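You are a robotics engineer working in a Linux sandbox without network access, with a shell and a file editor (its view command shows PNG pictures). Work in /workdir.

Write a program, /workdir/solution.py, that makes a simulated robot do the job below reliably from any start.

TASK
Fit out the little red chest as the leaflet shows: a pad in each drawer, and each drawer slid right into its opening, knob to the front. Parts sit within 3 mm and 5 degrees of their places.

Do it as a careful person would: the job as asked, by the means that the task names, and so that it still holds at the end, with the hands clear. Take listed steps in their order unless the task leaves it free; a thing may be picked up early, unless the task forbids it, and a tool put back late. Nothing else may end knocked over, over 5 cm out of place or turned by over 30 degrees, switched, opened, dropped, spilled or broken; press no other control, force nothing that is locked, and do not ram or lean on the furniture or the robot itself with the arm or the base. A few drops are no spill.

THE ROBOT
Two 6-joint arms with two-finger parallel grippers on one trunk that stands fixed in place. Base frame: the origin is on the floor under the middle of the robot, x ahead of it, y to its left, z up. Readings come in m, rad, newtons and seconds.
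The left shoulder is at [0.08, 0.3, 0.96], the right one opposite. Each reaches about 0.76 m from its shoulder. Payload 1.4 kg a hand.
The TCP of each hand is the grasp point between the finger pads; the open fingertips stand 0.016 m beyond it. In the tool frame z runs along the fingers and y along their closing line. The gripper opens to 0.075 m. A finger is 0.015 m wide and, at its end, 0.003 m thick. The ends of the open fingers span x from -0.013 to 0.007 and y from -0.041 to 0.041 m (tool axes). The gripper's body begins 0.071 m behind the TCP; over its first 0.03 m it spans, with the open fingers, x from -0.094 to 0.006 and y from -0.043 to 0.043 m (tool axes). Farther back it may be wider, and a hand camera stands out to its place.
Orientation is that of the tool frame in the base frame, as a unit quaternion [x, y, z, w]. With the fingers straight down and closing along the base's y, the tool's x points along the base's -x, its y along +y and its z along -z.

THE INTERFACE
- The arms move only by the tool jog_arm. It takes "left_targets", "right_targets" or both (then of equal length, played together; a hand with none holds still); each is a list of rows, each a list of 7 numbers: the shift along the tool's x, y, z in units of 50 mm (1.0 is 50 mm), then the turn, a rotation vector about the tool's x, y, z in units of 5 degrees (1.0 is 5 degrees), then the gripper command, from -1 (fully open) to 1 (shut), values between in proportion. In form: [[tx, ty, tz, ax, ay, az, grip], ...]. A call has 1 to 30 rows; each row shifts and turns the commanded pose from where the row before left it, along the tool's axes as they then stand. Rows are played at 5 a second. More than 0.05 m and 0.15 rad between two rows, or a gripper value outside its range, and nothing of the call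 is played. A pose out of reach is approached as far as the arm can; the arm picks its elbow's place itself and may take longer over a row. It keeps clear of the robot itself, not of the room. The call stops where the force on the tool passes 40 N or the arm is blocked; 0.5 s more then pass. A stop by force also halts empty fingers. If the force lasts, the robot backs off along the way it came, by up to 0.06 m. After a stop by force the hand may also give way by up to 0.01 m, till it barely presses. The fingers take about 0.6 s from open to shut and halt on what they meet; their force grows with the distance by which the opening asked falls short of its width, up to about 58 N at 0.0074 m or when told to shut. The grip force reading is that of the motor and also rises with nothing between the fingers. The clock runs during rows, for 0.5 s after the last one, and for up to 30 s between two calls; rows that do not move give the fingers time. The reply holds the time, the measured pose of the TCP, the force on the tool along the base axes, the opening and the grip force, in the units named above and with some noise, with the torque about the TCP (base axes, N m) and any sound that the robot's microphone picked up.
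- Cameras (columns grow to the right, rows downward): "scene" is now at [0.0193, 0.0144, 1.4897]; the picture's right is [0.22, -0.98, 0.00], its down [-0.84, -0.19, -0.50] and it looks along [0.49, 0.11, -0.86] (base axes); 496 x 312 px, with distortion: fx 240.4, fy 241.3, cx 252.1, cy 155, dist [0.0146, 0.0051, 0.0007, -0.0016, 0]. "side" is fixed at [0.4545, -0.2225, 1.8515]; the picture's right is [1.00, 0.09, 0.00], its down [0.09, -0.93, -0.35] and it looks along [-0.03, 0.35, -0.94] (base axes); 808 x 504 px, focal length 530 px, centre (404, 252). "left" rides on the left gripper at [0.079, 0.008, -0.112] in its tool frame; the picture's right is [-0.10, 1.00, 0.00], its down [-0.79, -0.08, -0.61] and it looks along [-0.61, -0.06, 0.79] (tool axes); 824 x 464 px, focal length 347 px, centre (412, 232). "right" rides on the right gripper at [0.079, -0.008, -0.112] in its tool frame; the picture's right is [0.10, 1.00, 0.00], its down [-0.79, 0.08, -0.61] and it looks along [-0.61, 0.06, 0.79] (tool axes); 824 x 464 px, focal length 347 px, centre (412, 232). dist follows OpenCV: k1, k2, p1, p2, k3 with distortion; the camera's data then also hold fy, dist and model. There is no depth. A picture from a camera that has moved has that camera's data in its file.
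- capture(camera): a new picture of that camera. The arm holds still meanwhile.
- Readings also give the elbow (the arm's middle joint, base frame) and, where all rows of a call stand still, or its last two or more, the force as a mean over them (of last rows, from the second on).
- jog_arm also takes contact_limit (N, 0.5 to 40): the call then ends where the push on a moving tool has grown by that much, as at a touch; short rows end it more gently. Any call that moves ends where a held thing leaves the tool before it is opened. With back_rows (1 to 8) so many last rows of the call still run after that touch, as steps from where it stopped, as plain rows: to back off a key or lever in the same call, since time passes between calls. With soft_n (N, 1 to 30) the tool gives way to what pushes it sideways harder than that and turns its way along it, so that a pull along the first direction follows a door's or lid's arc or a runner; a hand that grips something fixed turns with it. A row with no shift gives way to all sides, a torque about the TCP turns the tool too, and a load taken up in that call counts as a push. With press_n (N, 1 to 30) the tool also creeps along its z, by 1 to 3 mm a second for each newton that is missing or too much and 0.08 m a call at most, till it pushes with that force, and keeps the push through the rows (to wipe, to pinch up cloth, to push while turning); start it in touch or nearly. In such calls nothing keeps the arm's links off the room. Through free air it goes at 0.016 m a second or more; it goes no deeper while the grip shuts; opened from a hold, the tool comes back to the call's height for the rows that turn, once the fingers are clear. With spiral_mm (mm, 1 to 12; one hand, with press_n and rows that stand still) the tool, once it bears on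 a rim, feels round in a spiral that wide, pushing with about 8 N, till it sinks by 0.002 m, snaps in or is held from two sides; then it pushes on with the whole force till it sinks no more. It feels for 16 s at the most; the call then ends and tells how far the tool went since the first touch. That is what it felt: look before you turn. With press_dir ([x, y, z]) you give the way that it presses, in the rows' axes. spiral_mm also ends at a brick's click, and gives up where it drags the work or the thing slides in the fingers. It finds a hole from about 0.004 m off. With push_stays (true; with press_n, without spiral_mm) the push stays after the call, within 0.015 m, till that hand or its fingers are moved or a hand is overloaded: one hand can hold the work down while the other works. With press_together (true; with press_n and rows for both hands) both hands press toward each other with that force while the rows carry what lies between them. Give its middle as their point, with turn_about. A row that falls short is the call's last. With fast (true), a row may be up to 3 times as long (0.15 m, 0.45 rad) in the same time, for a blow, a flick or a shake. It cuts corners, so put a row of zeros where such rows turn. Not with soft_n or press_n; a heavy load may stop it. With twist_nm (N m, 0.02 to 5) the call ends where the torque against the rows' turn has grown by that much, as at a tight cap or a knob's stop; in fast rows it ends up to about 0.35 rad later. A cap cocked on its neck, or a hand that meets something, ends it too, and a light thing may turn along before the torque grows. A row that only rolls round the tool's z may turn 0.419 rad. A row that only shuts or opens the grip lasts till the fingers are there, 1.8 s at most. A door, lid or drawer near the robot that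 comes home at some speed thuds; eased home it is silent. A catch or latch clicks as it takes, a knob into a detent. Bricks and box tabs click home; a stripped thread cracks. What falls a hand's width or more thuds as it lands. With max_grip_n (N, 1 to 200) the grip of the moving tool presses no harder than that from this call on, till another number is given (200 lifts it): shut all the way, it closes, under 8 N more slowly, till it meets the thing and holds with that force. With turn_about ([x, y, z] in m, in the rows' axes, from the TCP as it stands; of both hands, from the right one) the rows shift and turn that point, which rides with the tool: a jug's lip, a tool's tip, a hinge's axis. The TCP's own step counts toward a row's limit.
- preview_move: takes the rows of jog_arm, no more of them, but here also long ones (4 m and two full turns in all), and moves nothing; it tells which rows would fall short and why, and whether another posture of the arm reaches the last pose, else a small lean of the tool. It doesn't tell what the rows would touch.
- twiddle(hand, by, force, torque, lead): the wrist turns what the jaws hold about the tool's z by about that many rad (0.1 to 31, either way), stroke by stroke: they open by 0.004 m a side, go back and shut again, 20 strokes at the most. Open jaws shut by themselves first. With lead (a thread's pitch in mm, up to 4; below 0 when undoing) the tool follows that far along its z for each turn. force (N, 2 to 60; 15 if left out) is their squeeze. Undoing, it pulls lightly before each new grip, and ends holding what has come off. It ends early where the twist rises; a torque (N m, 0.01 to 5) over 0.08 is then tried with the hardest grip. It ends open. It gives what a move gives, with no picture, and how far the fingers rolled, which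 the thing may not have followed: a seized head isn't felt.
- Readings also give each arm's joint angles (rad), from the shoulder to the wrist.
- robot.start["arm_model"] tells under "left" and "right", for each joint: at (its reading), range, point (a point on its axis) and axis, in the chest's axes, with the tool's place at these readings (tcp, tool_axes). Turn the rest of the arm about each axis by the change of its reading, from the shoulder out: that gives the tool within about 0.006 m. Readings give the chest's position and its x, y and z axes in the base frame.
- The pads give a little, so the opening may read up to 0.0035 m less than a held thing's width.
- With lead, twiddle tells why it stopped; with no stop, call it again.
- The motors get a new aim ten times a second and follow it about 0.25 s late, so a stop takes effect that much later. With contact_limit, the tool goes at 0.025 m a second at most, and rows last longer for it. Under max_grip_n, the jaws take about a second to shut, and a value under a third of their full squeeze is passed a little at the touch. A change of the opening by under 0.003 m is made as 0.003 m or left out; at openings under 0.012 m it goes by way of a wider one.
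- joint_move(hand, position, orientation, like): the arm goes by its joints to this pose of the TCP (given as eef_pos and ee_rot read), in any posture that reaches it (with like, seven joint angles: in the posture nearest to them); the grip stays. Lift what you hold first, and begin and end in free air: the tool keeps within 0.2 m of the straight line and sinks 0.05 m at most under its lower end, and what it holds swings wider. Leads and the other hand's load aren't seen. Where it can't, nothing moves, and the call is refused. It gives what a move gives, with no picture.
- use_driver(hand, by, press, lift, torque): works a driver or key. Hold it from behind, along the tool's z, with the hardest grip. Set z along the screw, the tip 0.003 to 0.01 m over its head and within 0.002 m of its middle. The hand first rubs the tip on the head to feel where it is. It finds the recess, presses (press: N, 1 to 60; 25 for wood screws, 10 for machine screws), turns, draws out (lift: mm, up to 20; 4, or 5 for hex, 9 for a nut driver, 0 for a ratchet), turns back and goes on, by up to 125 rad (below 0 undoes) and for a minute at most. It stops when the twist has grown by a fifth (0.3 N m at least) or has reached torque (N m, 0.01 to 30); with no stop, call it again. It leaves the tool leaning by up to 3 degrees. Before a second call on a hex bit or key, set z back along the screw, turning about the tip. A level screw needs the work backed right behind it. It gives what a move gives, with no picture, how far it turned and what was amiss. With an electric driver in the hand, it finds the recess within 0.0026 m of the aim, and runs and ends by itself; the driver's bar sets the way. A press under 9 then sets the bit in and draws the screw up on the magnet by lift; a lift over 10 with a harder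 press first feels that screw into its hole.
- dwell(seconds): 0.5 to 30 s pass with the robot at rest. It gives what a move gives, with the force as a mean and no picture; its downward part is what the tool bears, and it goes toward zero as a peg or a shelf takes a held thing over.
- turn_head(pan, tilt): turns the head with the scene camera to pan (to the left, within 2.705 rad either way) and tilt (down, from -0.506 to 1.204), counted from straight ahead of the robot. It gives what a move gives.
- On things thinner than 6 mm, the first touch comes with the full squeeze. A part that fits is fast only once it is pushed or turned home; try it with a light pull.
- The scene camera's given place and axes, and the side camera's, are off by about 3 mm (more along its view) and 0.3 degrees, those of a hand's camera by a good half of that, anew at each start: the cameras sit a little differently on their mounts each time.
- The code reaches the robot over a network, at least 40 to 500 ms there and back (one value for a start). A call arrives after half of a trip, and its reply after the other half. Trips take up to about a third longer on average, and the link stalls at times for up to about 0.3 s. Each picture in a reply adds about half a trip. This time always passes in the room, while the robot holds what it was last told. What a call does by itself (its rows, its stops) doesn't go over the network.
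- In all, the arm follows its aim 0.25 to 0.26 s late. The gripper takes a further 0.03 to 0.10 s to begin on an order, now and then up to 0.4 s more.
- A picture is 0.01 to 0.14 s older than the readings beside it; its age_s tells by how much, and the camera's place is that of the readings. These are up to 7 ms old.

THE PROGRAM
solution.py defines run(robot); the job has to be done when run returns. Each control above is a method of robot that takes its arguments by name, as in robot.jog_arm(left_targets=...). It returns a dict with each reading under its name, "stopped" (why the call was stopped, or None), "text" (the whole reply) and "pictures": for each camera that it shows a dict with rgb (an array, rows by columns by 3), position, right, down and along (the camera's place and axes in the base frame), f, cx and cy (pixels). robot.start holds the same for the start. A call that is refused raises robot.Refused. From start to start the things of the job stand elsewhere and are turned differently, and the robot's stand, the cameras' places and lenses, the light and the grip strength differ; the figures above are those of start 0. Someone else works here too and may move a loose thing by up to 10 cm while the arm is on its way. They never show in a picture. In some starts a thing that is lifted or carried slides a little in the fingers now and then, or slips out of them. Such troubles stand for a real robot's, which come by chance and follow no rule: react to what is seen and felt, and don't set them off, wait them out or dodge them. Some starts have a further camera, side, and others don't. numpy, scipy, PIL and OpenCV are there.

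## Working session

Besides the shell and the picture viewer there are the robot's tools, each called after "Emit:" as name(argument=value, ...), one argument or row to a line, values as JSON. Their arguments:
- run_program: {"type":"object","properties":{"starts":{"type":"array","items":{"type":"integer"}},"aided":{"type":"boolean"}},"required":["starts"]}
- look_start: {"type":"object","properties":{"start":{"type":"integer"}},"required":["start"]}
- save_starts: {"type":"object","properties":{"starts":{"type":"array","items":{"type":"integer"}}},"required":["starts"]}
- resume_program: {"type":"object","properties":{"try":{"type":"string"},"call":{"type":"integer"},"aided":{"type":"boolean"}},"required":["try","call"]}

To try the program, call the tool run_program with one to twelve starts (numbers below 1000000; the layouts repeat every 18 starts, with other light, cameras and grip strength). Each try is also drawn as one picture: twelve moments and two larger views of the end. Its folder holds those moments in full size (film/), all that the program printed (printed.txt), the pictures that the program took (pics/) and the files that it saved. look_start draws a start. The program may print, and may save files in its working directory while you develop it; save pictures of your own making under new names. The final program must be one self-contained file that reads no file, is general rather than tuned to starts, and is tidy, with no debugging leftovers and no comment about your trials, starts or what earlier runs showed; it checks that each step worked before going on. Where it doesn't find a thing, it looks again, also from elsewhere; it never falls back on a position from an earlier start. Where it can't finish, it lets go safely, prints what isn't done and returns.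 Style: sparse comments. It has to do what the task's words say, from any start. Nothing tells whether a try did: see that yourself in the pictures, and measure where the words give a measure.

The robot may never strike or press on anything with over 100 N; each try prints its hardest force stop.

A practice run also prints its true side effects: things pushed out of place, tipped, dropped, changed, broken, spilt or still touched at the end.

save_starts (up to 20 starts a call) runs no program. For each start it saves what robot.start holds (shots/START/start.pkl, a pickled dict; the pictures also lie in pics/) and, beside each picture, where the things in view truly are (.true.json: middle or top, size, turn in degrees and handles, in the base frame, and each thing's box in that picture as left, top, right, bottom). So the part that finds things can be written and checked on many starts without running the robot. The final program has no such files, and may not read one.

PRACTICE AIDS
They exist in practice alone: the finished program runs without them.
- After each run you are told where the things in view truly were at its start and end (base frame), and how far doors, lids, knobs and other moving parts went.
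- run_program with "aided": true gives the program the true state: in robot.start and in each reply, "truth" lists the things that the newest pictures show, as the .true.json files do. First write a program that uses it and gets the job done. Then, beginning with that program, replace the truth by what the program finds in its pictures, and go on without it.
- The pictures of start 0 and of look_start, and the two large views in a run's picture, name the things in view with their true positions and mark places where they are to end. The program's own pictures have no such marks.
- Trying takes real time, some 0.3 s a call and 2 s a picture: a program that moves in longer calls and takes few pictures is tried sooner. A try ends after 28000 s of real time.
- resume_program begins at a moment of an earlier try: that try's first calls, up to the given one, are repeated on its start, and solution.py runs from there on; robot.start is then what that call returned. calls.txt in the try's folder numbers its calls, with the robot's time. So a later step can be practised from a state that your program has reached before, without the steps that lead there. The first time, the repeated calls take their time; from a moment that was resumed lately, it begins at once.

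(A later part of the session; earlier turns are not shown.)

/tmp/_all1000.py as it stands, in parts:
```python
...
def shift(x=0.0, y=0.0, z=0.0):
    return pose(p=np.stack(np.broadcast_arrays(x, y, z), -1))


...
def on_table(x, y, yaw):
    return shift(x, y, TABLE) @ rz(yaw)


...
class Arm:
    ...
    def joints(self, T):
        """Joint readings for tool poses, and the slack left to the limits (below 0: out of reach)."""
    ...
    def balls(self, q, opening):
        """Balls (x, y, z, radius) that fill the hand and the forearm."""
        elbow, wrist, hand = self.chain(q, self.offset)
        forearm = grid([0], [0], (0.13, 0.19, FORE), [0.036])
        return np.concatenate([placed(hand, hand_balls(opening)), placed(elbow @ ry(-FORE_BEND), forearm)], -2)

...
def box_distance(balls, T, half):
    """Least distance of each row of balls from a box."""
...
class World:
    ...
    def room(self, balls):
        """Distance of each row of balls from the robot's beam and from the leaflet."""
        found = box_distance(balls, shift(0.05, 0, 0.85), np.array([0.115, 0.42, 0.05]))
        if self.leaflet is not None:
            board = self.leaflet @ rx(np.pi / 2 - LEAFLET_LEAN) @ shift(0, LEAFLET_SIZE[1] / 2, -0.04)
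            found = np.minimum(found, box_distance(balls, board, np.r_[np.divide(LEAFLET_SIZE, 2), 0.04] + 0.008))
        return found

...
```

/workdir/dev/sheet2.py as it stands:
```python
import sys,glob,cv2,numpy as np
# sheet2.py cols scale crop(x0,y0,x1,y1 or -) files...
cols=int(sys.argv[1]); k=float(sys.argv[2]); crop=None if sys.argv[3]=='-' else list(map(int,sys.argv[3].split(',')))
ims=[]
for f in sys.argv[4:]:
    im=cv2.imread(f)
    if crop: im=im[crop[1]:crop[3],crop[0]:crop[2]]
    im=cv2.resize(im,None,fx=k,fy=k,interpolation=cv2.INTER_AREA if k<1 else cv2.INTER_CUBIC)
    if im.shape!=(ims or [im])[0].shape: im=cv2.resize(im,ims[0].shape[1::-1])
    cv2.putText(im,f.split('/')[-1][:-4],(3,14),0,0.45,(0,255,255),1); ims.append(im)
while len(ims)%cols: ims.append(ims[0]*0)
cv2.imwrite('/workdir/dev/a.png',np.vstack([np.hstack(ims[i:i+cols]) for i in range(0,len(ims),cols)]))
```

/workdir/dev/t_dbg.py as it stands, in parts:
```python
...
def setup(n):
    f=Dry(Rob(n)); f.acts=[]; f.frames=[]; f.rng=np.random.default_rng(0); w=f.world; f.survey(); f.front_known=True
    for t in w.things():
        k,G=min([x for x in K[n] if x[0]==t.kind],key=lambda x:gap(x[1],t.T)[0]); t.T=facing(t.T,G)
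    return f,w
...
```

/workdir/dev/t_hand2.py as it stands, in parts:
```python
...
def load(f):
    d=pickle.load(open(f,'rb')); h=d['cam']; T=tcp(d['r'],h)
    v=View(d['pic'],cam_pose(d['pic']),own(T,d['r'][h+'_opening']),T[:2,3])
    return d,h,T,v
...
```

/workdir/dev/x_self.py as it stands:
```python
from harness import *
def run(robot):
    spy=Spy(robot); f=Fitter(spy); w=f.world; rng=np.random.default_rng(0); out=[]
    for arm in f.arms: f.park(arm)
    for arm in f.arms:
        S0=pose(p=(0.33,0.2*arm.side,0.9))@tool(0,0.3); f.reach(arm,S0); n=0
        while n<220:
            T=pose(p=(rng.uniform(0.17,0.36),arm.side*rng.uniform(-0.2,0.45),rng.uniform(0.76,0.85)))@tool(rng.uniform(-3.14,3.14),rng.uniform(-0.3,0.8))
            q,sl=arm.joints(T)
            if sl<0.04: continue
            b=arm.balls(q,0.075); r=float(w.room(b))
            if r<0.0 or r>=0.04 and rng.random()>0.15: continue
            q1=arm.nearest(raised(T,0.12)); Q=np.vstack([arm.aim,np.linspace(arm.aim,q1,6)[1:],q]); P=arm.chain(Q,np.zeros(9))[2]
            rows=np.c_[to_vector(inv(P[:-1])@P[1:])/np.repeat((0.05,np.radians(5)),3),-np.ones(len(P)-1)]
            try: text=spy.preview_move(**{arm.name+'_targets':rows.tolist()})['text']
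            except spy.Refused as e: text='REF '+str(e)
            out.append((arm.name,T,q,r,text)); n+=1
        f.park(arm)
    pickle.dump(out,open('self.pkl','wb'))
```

```bash
cd /workdir/dev; python - <<'E'
from t_dbg import *
O=pickle.load(open(glob.glob('../runs/021_start4/self.pkl')[0],'rb'))
f,w=setup(4)
for a,T,q,r,t in O:
    if 'short' in t:
        arm=f.arms[a=='right']; b=arm.balls(q,0.075); d=np.array([box_distance(x[None],shift(0.05,0,0.85),np.array([0.115,0.42,0.05])) for x in b]); i=d.argmin()
        print(a,T[:3,3],'room %.1f'%(r*1000),'ball',i,len(b),b[i]*1000,t[t.index('short by'):][:32])
print(np.histogram([o[3] for o in O],np.arange(0,0.045,0.005))[0])
T=on_table(0.230,-0.177,np.radians(37))@GRASPS['teal'][2]; arm=f.arms[1]; q,sl=arm.joints(T); b=arm.balls(q,0.072); print(q,sl,w.room(b),T[:3,3])
E
ls ../runs/020_start4/film | head -20; R=../runs/020_start4; ls $R/v01[5-7]*
```

```text
left [0.22 0.4  0.8 ] room 2.0 ball 61 85 [168.03 369.27 843.39   1.  ] short by 0.014 m and 0.0 rad; no
left [0.23 0.29 0.79] room 0.9 ball 29 85 [166.87 296.74 834.31   1.  ] short by 0.05 m and 0.0 rad; no 
left [0.23 0.11 0.76] room 15.1 ball 64 85 [193.09 110.22 873.05  13.  ] short by 0.015 m and 0.0 rad; no
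left [ 0.23 -0.14  0.79] room 5.1 ball 64 85 [ 183.07 -181.93  886.47   13.  ] short by 0.019 m and 0.0 rad; no
left [ 0.23 -0.03  0.78] room 1.1 ball 61 85 [167.15 -12.24 819.81   1.  ] short by 0.03 m and 0.0 rad; no 
right [ 0.22 -0.42  0.76] room 5.0 ball 63 85 [ 170.97 -383.67  815.22    1.  ] short by 0.039 m and 0.0 rad; no
right [ 0.25 -0.4   0.81] room 12.2 ball 67 85 [ 182.72 -437.99  873.44   13.  ] short by 0.022 m and 0.0 rad; no
[ 24  24  27  28  24  26  16 271]
[ 0.43  0.22  2.56  0.42  1.28 -1.8 ] 0.24067548107435102 0.0155274905 [ 0.25 -0.21  0.76]
00_0s.png
01_47s.png
02_82s.png
03_145s.png
04_216s.png
05_307s.png
06_396s.png
07_495s.png
08_556s.png
09_626s.png
10_687s.png
11_799s.png
../runs/020_start4/v0154_teal.jpg
../runs/020_start4/v0172_teal.jpg
```

View /workdir/runs/020_start4/film.png

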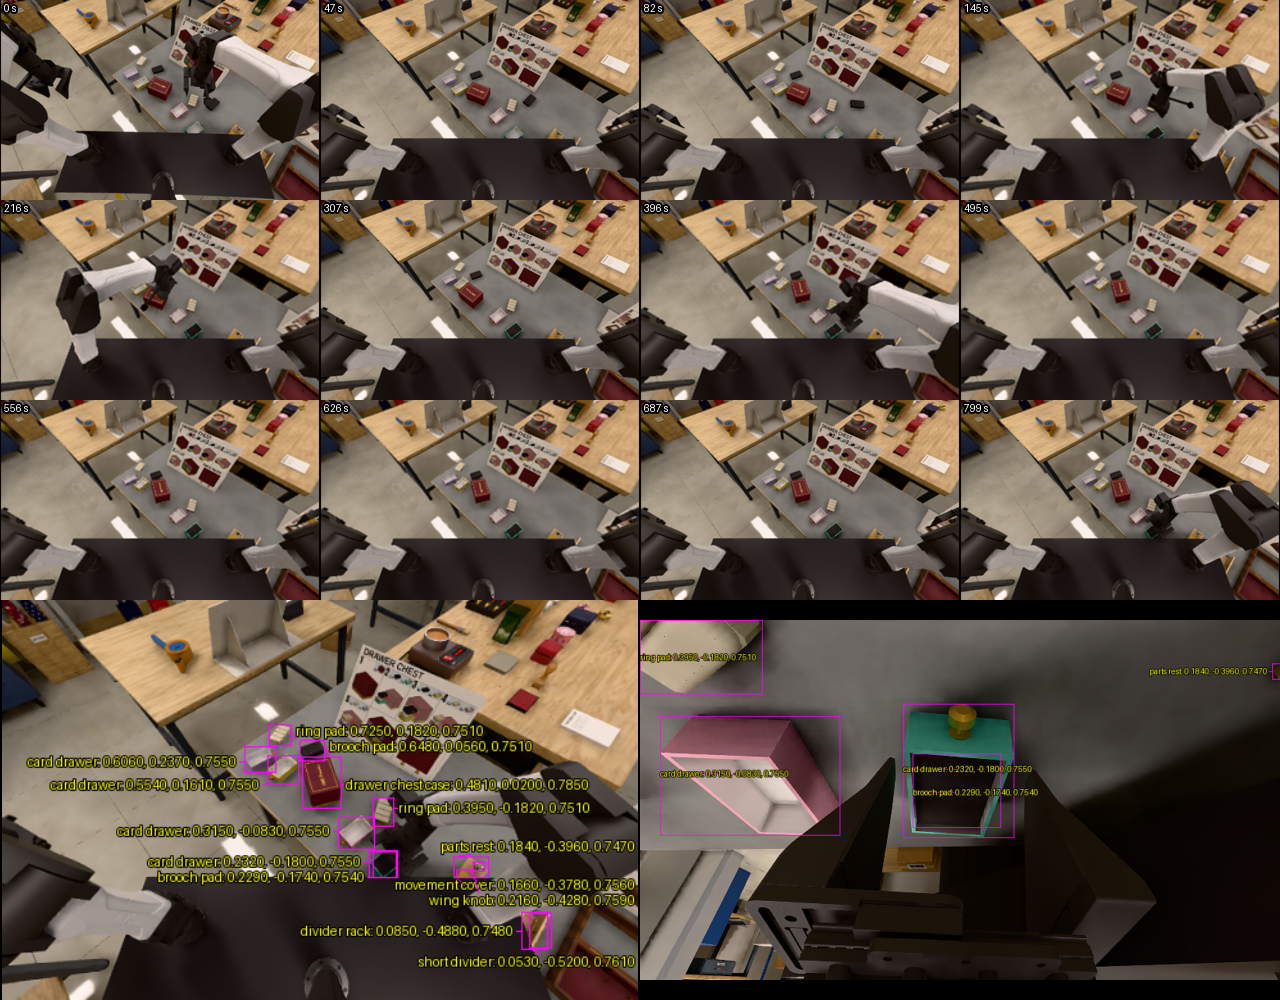

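```bash
cd /workdir/dev; R=../runs/020_start1; sed -n '/^ 225 pick/,/^ 298 put/p' $R/log.txt | cut -c1-150; ls $R/v02[3-8]*; sed -n '/^ 2[0-9][0-9] pick.*black/,/^ 2[0-9][0-9] set_down/p' ../runs/020_start14/log.txt | cut -c1-150 | head -30
```

```text
 225 pick left black (597,309,144) g12
    measure 228 black [0.7  0.71 0.71] (597,309,144) > (597,306,144) | brooch(596,302,-36 z11)
      fit 240 ('black', 0.0322) 0.24 moved 0.2 -0.0 0.3 / 0.2 -0.0 -0.0
      fit 240 ('black', 0.0322) 0.61 moved -0.4 7.8 -3.0 / 8.0 -0.1 -0.1
 241 fill left yellow (348,190,127)
    measure 244 yellow [0.82 0.82 0.81] (348,190,127) > (347,189,127) | brooch(356,147,-53 z91 t4) drawer(346,188,126 z15)
      fit 244 ('black', 0.0322) 0.46 moved 0.1 0.0 0.1 / -0.2 -0.0 0.1
      fit 244 ('black', 0.0322) 0.63 moved 0.1 4.8 0.4 / 1.0 -0.1 0.5
      in-hand error [ 0.5 13.5 -0.2] tilt est 12 true 4
      fit 246 ('black', 0.0322) 0.55 moved -0.0 0.2 -0.5 / 0.6 -0.1 0.0
      fit 246 ('black', 0.0322) 0.54 moved -0.0 0.2 -0.1 / 0.2 0.0 0.0
      in-hand error [ 1.1 12.6 -1.4] tilt est 12 true 4
      fit 253 yellow 0.57 moved -0.0 0.0 0.0 / 0.0 0.0 0.0
    measure 253 yellow [0.57 0.57 0.19 0.57 0.57] (347,189,127) > (347,189,126) | brooch(359,197,-54 z30 t25) drawer(346,188,126 z15)
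    lodging 0.45 114 0.88 seen 1.00
   !! fill the yellow drawer's pad isn't seated
 257 tamp left yellow
    measure 260 yellow [0.74 0.74 0.21] (347,189,126) > (349,191,127) | brooch(359,197,-54 z30 t25) drawer(346,188,126 z15)
    lodging 0.29 113 0.50 seen 1.00
    measure 266 yellow [0.72 0.72 0.06 0.72] (349,191,127) > (343,199,116) | brooch(341,195,-64 z14) drawer(341,195,116 z15)
    lodging 0.40 160 0.40 seen 1.00
 270 pick left yellow (343,199,116) g9
    measure 273 yellow [0.82 0.82 0.35] (343,199,116) > (343,198,116) | brooch(341,195,-64 z14) drawer(341,195,116 z15)
    lodging 0.48 19 0.44 seen 1.00
      fit 279 yellow 0.81 moved -1.0 -1.7 -0.2 / -0.1 -0.1 -0.3
      fit 279 yellow 0.81 moved -0.0 -0.3 -0.2 / -0.1 0.0 -0.1
 279 put left (301,127,151)
  STOP 280 jog_arm stopped in row 12 (left hand): the held thing left the tool; the commanded pose is now the measured one
   !! put the left arm was stopped: stopped in row 12 (left hand): the held thing left the tool; the commanded pose is now the measured one
    survey 287 yellow None > (309,133,141) | brooch(305,131,-39 z14) drawer(305,130,141 z15)
 287 pick right yellow (309,133,141) g9
    measure 291 yellow [0.86 0.86 0.36] (309,133,141) > (307,136,141) | brooch(305,131,-39 z14) drawer(305,130,141 z15)
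    lodging 0.38 19 0.39 seen 1.00
      fit 298 yellow 0.79 moved -0.6 -0.8 0.9 / -0.1 0.1 -0.2
      fit 298 yellow 0.79 moved -0.1 -0.0 0.0 / -0.0 0.2 -0.1
 298 put right (300,128,-160)
../runs/020_start1/v0240_sqblack.jpg
../runs/020_start1/v0244_sqblack.jpg
../runs/020_start1/v0244_yellow.jpg
../runs/020_start1/v0246_sqblack.jpg
../runs/020_start1/v0253_yellow.jpg
../runs/020_start1/v0260_yellow.jpg
../runs/020_start1/v0266_yellow.jpg
../runs/020_start1/v0273_yellow.jpg
../runs/020_start1/v0279_yellow.jpg
 224 pick left black (560,42,63) g12
    measure 227 black [0.76 0.77 0.23 0.77] (560,42,63) > (559,43,64) | brooch(558,45,-116 z11)
      fit 238 ('black', 0.0308) 0.16 moved -1.0 -0.1 -0.6 / -0.6 -0.0 0.2
      fit 238 ('black', 0.0308) 0.35 moved -0.5 8.1 -6.1 / 8.1 -0.1 0.2
   !! pick the black part isn't held as it should be
 240 set_down 
 252 pick left black (527,95,17) g8
    measure 256 black [0.75 0.77 0.26 0.75] (527,95,17) > (526,98,16) | brooch(525,97,-163 z11)
      fit 264 ('black', 0.0299) 0.67 moved -1.8 2.0 -1.4 / 1.6 -0.1 0.5
      fit 264 ('black', 0.0299) 0.71 moved 0.1 2.0 0.2 / -0.4 -0.1 0.1
 264 fill left yellow (366,24,-65)
    measure 267 yellow [0.79 0.8  0.29] (366,24,-65) > (365,22,-67) | drawer(365,27,-66 z15)
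      fit 267 ('black', 0.0299) 0.65 moved -0.2 1.2 -0.4 / -0.4 -0.0 -0.2
      fit 267 ('black', 0.0299) 0.65 moved -0.0 0.8 0.4 / 0.3 -0.0 -0.2
      in-hand error [ 0.7 -0.5  0.8] tilt est 11 true 11
      fit 269 ('black', 0.0299) 0.65 moved -0.0 0.3 0.2 / 0.1 -0.0 -0.1
      fit 269 ('black', 0.0299) 0.66 moved -0.0 0.4 0.2 / 0.1 -0.0 -0.1
      in-hand error [-0.1  0.1  0.8] tilt est 12 true 11
    measure 276 yellow [0.8 0.8 0.3] (365,22,-67) > (369,24,-67) | brooch(372,30,-66 z14) drawer(372,31,-66 z15)
    lodging 0.35 106 0.35 seen 1.00
    survey 280 yellow (369,24,-67) > (373,30,-68) | brooch(372,30,-66 z14) drawer(372,31,-66 z15)
 280 pick right cream (569,-175,100) g8
      fit 283 cream 0.64 moved 0.0 0.1 0.1 / 0.0 -0.0 0.0
    measure 283 cream [0.63 0.63 0.18 0.64 0.64] (569,-175,100) > (569,-174,99) | ring(568,-173,-80 z11)
      fit 294 ('cream', 0.0309) 0.40 moved 0.1 -0.1 -0.1 / 0.5 -0.0 -0.1
      fit 294 ('cream', 0.0309) 0.44 moved -0.1 -3.0 -1.3 / -0.5 -0.1 -0.1
 294 put right (580,-291,99)
      fit 296 ('cream', 0.0309) 0.54 moved 0.1 0.1 0.1 / -0.3 -0.0 0.1
      fit 296 ('cream', 0.0309) 0.56 moved 0.0 -3.3 -1.4 / -0.5 -0.1 0.2
    survey 304 yellow (373,30,-68) > (372,31,-67) | brooch(372,30,-66 z14) drawer(372,31,-66 z15)
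```

```bash
cd /workdir/dev; R=../runs/020_start1; python sheet2.py 3 1.4 220,20,600,380 $R/v0228_black.jpg $R/v0240_sqblack.jpg $R/v0244_sqblack.jpg $R/v0246_sqblack.jpg $R/v0253_yellow.jpg ../runs/020_start14/v0238_sqblack.jpg
```

```text
(no output)
```

View /workdir/dev/a.png

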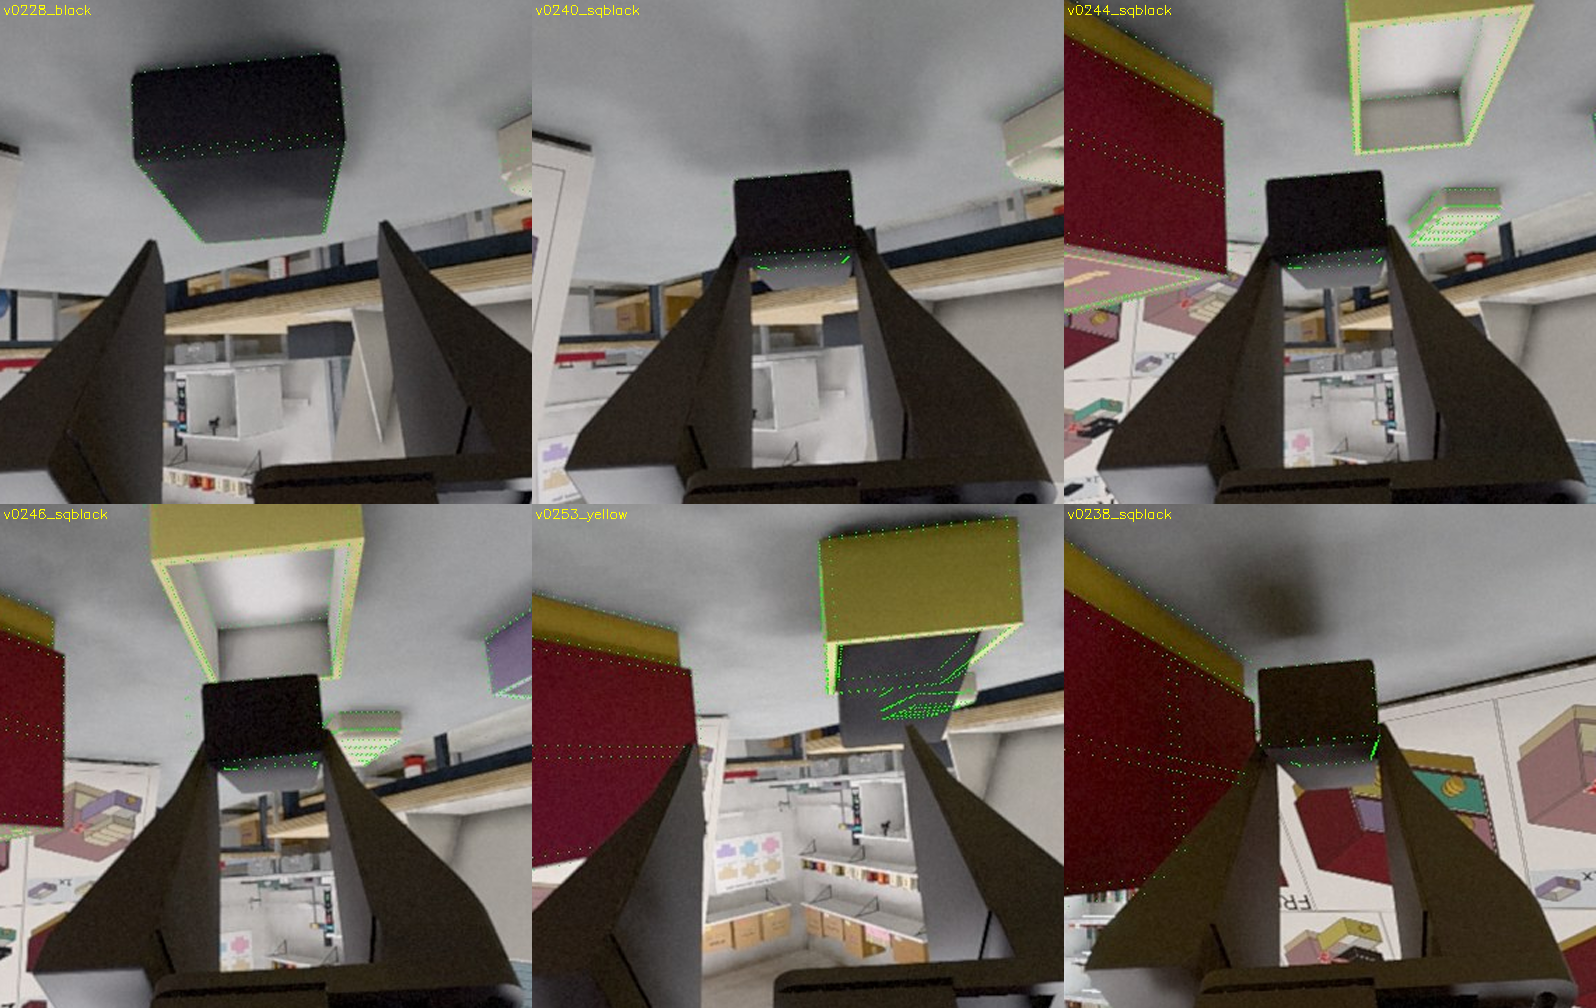

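```bash
cd /workdir; cat solution.py; wc -l src/*.py; cat src/a_geometry.py src/b_shapes.py
```

```text
import sys
sys.path.insert(0,'/workdir/dev')
from x_self import run
  100 src/a_geometry.py
  111 src/b_shapes.py
  346 src/c_view.py
  238 src/d_arm.py
  141 src/e_world.py
  124 src/f_motions.py
  197 src/g_observer.py
  201 src/h_handler.py
  351 src/i_fitter.py
 1809 total
"""Fits out the drawer chest: a pad into each drawer, each drawer into its opening.

The head camera maps the table. A hand camera measures each part against its known shape just
before it is handled, so that the arm's own errors drop out. The chest is pushed round if its
front can't be reached. Frames of things: origin under the middle, y from front to back, z up.
"""
import contextlib
import functools
import itertools

import cv2
import numpy as np
from scipy.spatial import cKDTree
from scipy.spatial.transform import Rotation

TABLE = 0.74
SIDE = {"left": 1.0, "right": -1.0}
UP = np.array([0.0, 0.0, 1.0])


# ---------------------------------------------------------------- poses

def pose(R=np.eye(3), p=(0.0, 0.0, 0.0)):
    T = np.zeros(np.broadcast_shapes(np.shape(R)[:-2], np.shape(p)[:-1]) + (4, 4))
    T[..., :3, :3], T[..., :3, 3], T[..., 3, 3] = R, p, 1
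    return T


def shift(x=0.0, y=0.0, z=0.0):
    return pose(p=np.stack(np.broadcast_arrays(x, y, z), -1))


def about(axis, angle):
    T = pose(p=np.zeros(np.shape(angle) + (3,)))
    i, j = (axis + 1) % 3, (axis + 2) % 3
    T[..., i, i] = T[..., j, j] = np.cos(angle)
    T[..., j, i], T[..., i, j] = np.sin(angle), -np.sin(angle)
    return T


rx, ry, rz = (functools.partial(about, axis) for axis in range(3))


def inv(T):
    R = np.swapaxes(T[..., :3, :3], -1, -2)
    return pose(R, -(R @ T[..., :3, 3:])[..., 0])


def apply(T, points):
    return np.asarray(points) @ np.swapaxes(T[..., :3, :3], -1, -2) + T[..., None, :3, 3]


def rotvec(T):
    return Rotation.from_matrix(T[..., :3, :3]).as_rotvec()


def from_vector(v):
    return pose(Rotation.from_rotvec(v[3:]).as_matrix(), v[:3])


def to_vector(T):
    return np.concatenate([T[..., :3, 3], rotvec(T)], -1)


def on_table(x, y, yaw):
    return shift(x, y, TABLE) @ rz(yaw)


def yaw_of(T):
    return np.arctan2(T[..., 1, 0] - T[..., 0, 1], T[..., 0, 0] + T[..., 1, 1])


def flat(T):
    return on_table(T[0, 3], T[1, 3], yaw_of(T))


def turned(T):
    return T @ rz(np.pi)


def raised(T, height):
    return shift(z=height) @ T


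def facing(T, like):
    return turned(T) if T[:3, 1] @ like[:3, 1] < 0 else T


def wrap(a):
    return (a + np.pi) % (2 * np.pi) - np.pi


def gap(A, B):
    """Distance and angle between two poses."""
    cos = ((A[..., :3, :3] * B[..., :3, :3]).sum((-1, -2)) - 1) / 2
    return np.linalg.norm(A[..., :3, 3] - B[..., :3, 3], axis=-1), np.arccos(np.clip(cos, -1, 1))


def grid(*axes):
    return np.stack(np.meshgrid(*axes, indexing="ij"), -1).reshape(-1, len(axes))

# ---------------------------------------------------------------- shapes

# Colours of top and side faces, relative to the grey of the table top.
COLOURS = {
    "red": ((0.94, 0.56, 0.59), (0.36, 0.03, 0.06)), "gold": ((1.5, 1.2, 0.55), (0.62, 0.47, 0.06)),
    "teal": ((0.9, 1.43, 1.33), (0.28, 0.68, 0.58)), "yellow": ((1.6, 1.52, 1.04), (0.79, 0.7, 0.26)),
    "pink": ((1.72, 1.31, 1.46), (0.84, 0.5, 0.58)), "purple": ((1.4, 1.27, 1.58), (0.63, 0.5, 0.68)),
    "cream": ((1.52, 1.45, 1.3), (0.84, 0.77, 0.66)), "black": ((0.28, 0.26, 0.26), (0.14, 0.12, 0.11)),
    "lining": ((1.35, 1.33, 1.33), (1.16, 1.13, 1.1)), "bevel": ((0.28, 0.26, 0.26),) * 2,
}
# The leaflet's order: lower left, lower right, upper left, upper right.
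DRAWERS = ("teal", "yellow", "pink", "purple")
PADS = ("black", "black", "cream", "cream")
CELL_X, CELL_Z, CELL_HALF, CELL_HEIGHT = 0.03075, (0.020, 0.0555), 0.02875, 0.0315
FRONT = -0.047


class Shape:
    """A thing made of coloured boxes (colour, x0, x1, y0, y1, z0, z1 in mm)."""

    def __init__(self, half, height, boxes):
        self.half, self.height, self.boxes = np.array(half), height, boxes
        self.colour = np.array([COLOURS[b[0]] for b in boxes])
        limits = np.array([b[1:] for b in boxes]).reshape(-1, 3, 2) / 1000
        self.lo, self.hi = limits.min(2), limits.max(2)
        points, along = [], []
        for box, lo, hi in zip(boxes, self.lo, self.hi):
            for axis in np.flatnonzero(hi - lo > 0.0135):
                spans = list(zip(lo, hi))
                spans[axis] = np.linspace(lo[axis] + 0.003, hi[axis] - 0.003,
                                          int((hi - lo)[axis] / 0.004))
                points.append(grid(*spans))
                along.append(np.tile(np.eye(3)[axis], (len(points[-1]), 1)))
        edges = np.hstack([np.vstack(points), np.vstack(along)])
        edges = edges[np.unique(np.round(edges / 0.001), axis=0, return_index=True)[1]]
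        self.edge, self.edge_along = edges[:, :3], edges[:, 3:]


def chest_shape():
    boxes = [("gold", -60.5, 60.5, -44, 44, 0, 16), ("red", -63.5, 63.5, 43, 47, 16, 91)]
    boxes += [("red", x - 2, x + 2, -47, 47, 16, 91) for x in (-61.5, 0, 61.5)]
    boxes += [("red", -63.5, 63.5, -47, 47, z, z + 4) for z in (16, 51.5, 87)]
    for s in (-1, 1):
        boxes += [("gold", s * 53.8, s * 55.2, -39.2, 39.2, 90, 91.1),
                  ("gold", -55.2, 55.2, s * 37.8, s * 39.2, 90, 91.1)]
    return Shape((0.0635, 0.047), 0.091, boxes)


def drawer_shape(colour):
    boxes = [("lining", -25, 25, -42, 42, 1, 3), (colour, -28, 28, -45, 45, 0, 1),
             ("gold", -5.5, 5.5, -60, -54, 9.5, 20.5), ("gold", -3, 3, -54, -45, 12, 18)]
    for s in (-1, 1):
        boxes += [(colour, s * 25.1, s * 28, -45, 45, 0, 30),
                  (colour, -28, 28, s * 42.1, s * 45, 0, 30),
                  ("lining", s * 25, s * 25.1, -42, 42, 3, 29.9),
                  ("lining", -25, 25, s * 42, s * 42.1, 3, 29.9)]
    return Shape((0.028, 0.045), 0.030, boxes)


def pad_shape(colour, width=None):
    if colour == "black":
        boxes = [("black", 24.2, -39.4, 39.4, 1.6, 20.2), ("black", 22.6, -41, 41, 1.6, 20.2),
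                 ("bevel", 22.6, -39.4, 39.4, 1.6, 21.8)]
    else:
        boxes = [("cream", 24.5, -40.5, 40.5, 0, 13), ("cream", 23.5, -41.5, 41.5, 0, 13)]
        boxes += [("cream", 23, y - 8.9, y + 8.9, 13, 20.5) for y in (-31.1, -10.4, 10.4, 31.1)]
    squeeze = 500 * width / boxes[0][1] if width else 1.0
    return Shape((0.0245, 0.0415), 0.022, [(name, -x * squeeze, x * squeeze, *rest) for name, x, *rest in boxes])


class Shapes(dict):
    """Shapes by kind. The pads are foam: (colour, width) is one that is squeezed to that width."""

    def __missing__(self, kind):
        return self.setdefault(kind, pad_shape(*kind))


SHAPES = Shapes(chest=chest_shape(), **{c: drawer_shape(c) for c in DRAWERS}, **{c: pad_shape(c) for c in PADS})


def cast(origin, rays, items):
    """Distance and expected colour along rays, for items given as (kind, pose)."""
    depth = np.full(len(rays), np.inf)
    colour = np.ones((len(rays), 3))
    for kind, T in items:
        shape = SHAPES[kind]
        o = apply(inv(T), origin)[0]
        d = rays @ T[:3, :3] + 1e-12
        a, b = (shape.lo.min(0) - o) / d, (shape.hi.max(0) - o) / d
        near = np.flatnonzero(np.minimum(a, b).max(1) < np.maximum(a, b).min(1))
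        d = d[near]
        a, b = (shape.lo - o) / d[:, None], (shape.hi - o) / d[:, None]
        enter = np.minimum(a, b)
        t = enter.max(2)
        t[(t > np.maximum(a, b).min(2)) | (t < 0)] = np.inf
        box = t.argmin(1)
        t = t.min(1)
        hit = np.flatnonzero(t < depth[near])
        axis = enter[hit, box[hit]].argmax(1)
        lit = np.clip(-np.sign(d[hit, axis]) * T[2, axis], 0, 1)[:, None] ** 2
        shade = np.ones(len(hit))
        if kind == "chest":
            p = o + t[hit, None] * d[hit]
            inside = (abs(p[:, 0]) < 0.06) & (abs(p[:, 1]) < 0.0469) & (abs(p[:, 2] - 0.0535) < 0.034)
            shade[inside] = (0.6 + 0.2 * lit[inside, 0]) * np.exp((FRONT - p[inside, 1]) / 0.04)
            lit[inside] = 0
        top, side = shape.colour[box[hit]].transpose(1, 0, 2)
        depth[near[hit]] = t[hit]
        colour[near[hit]] = (lit * top + (1 - lit) * side) * shade[:, None]
    return depth, colour
```

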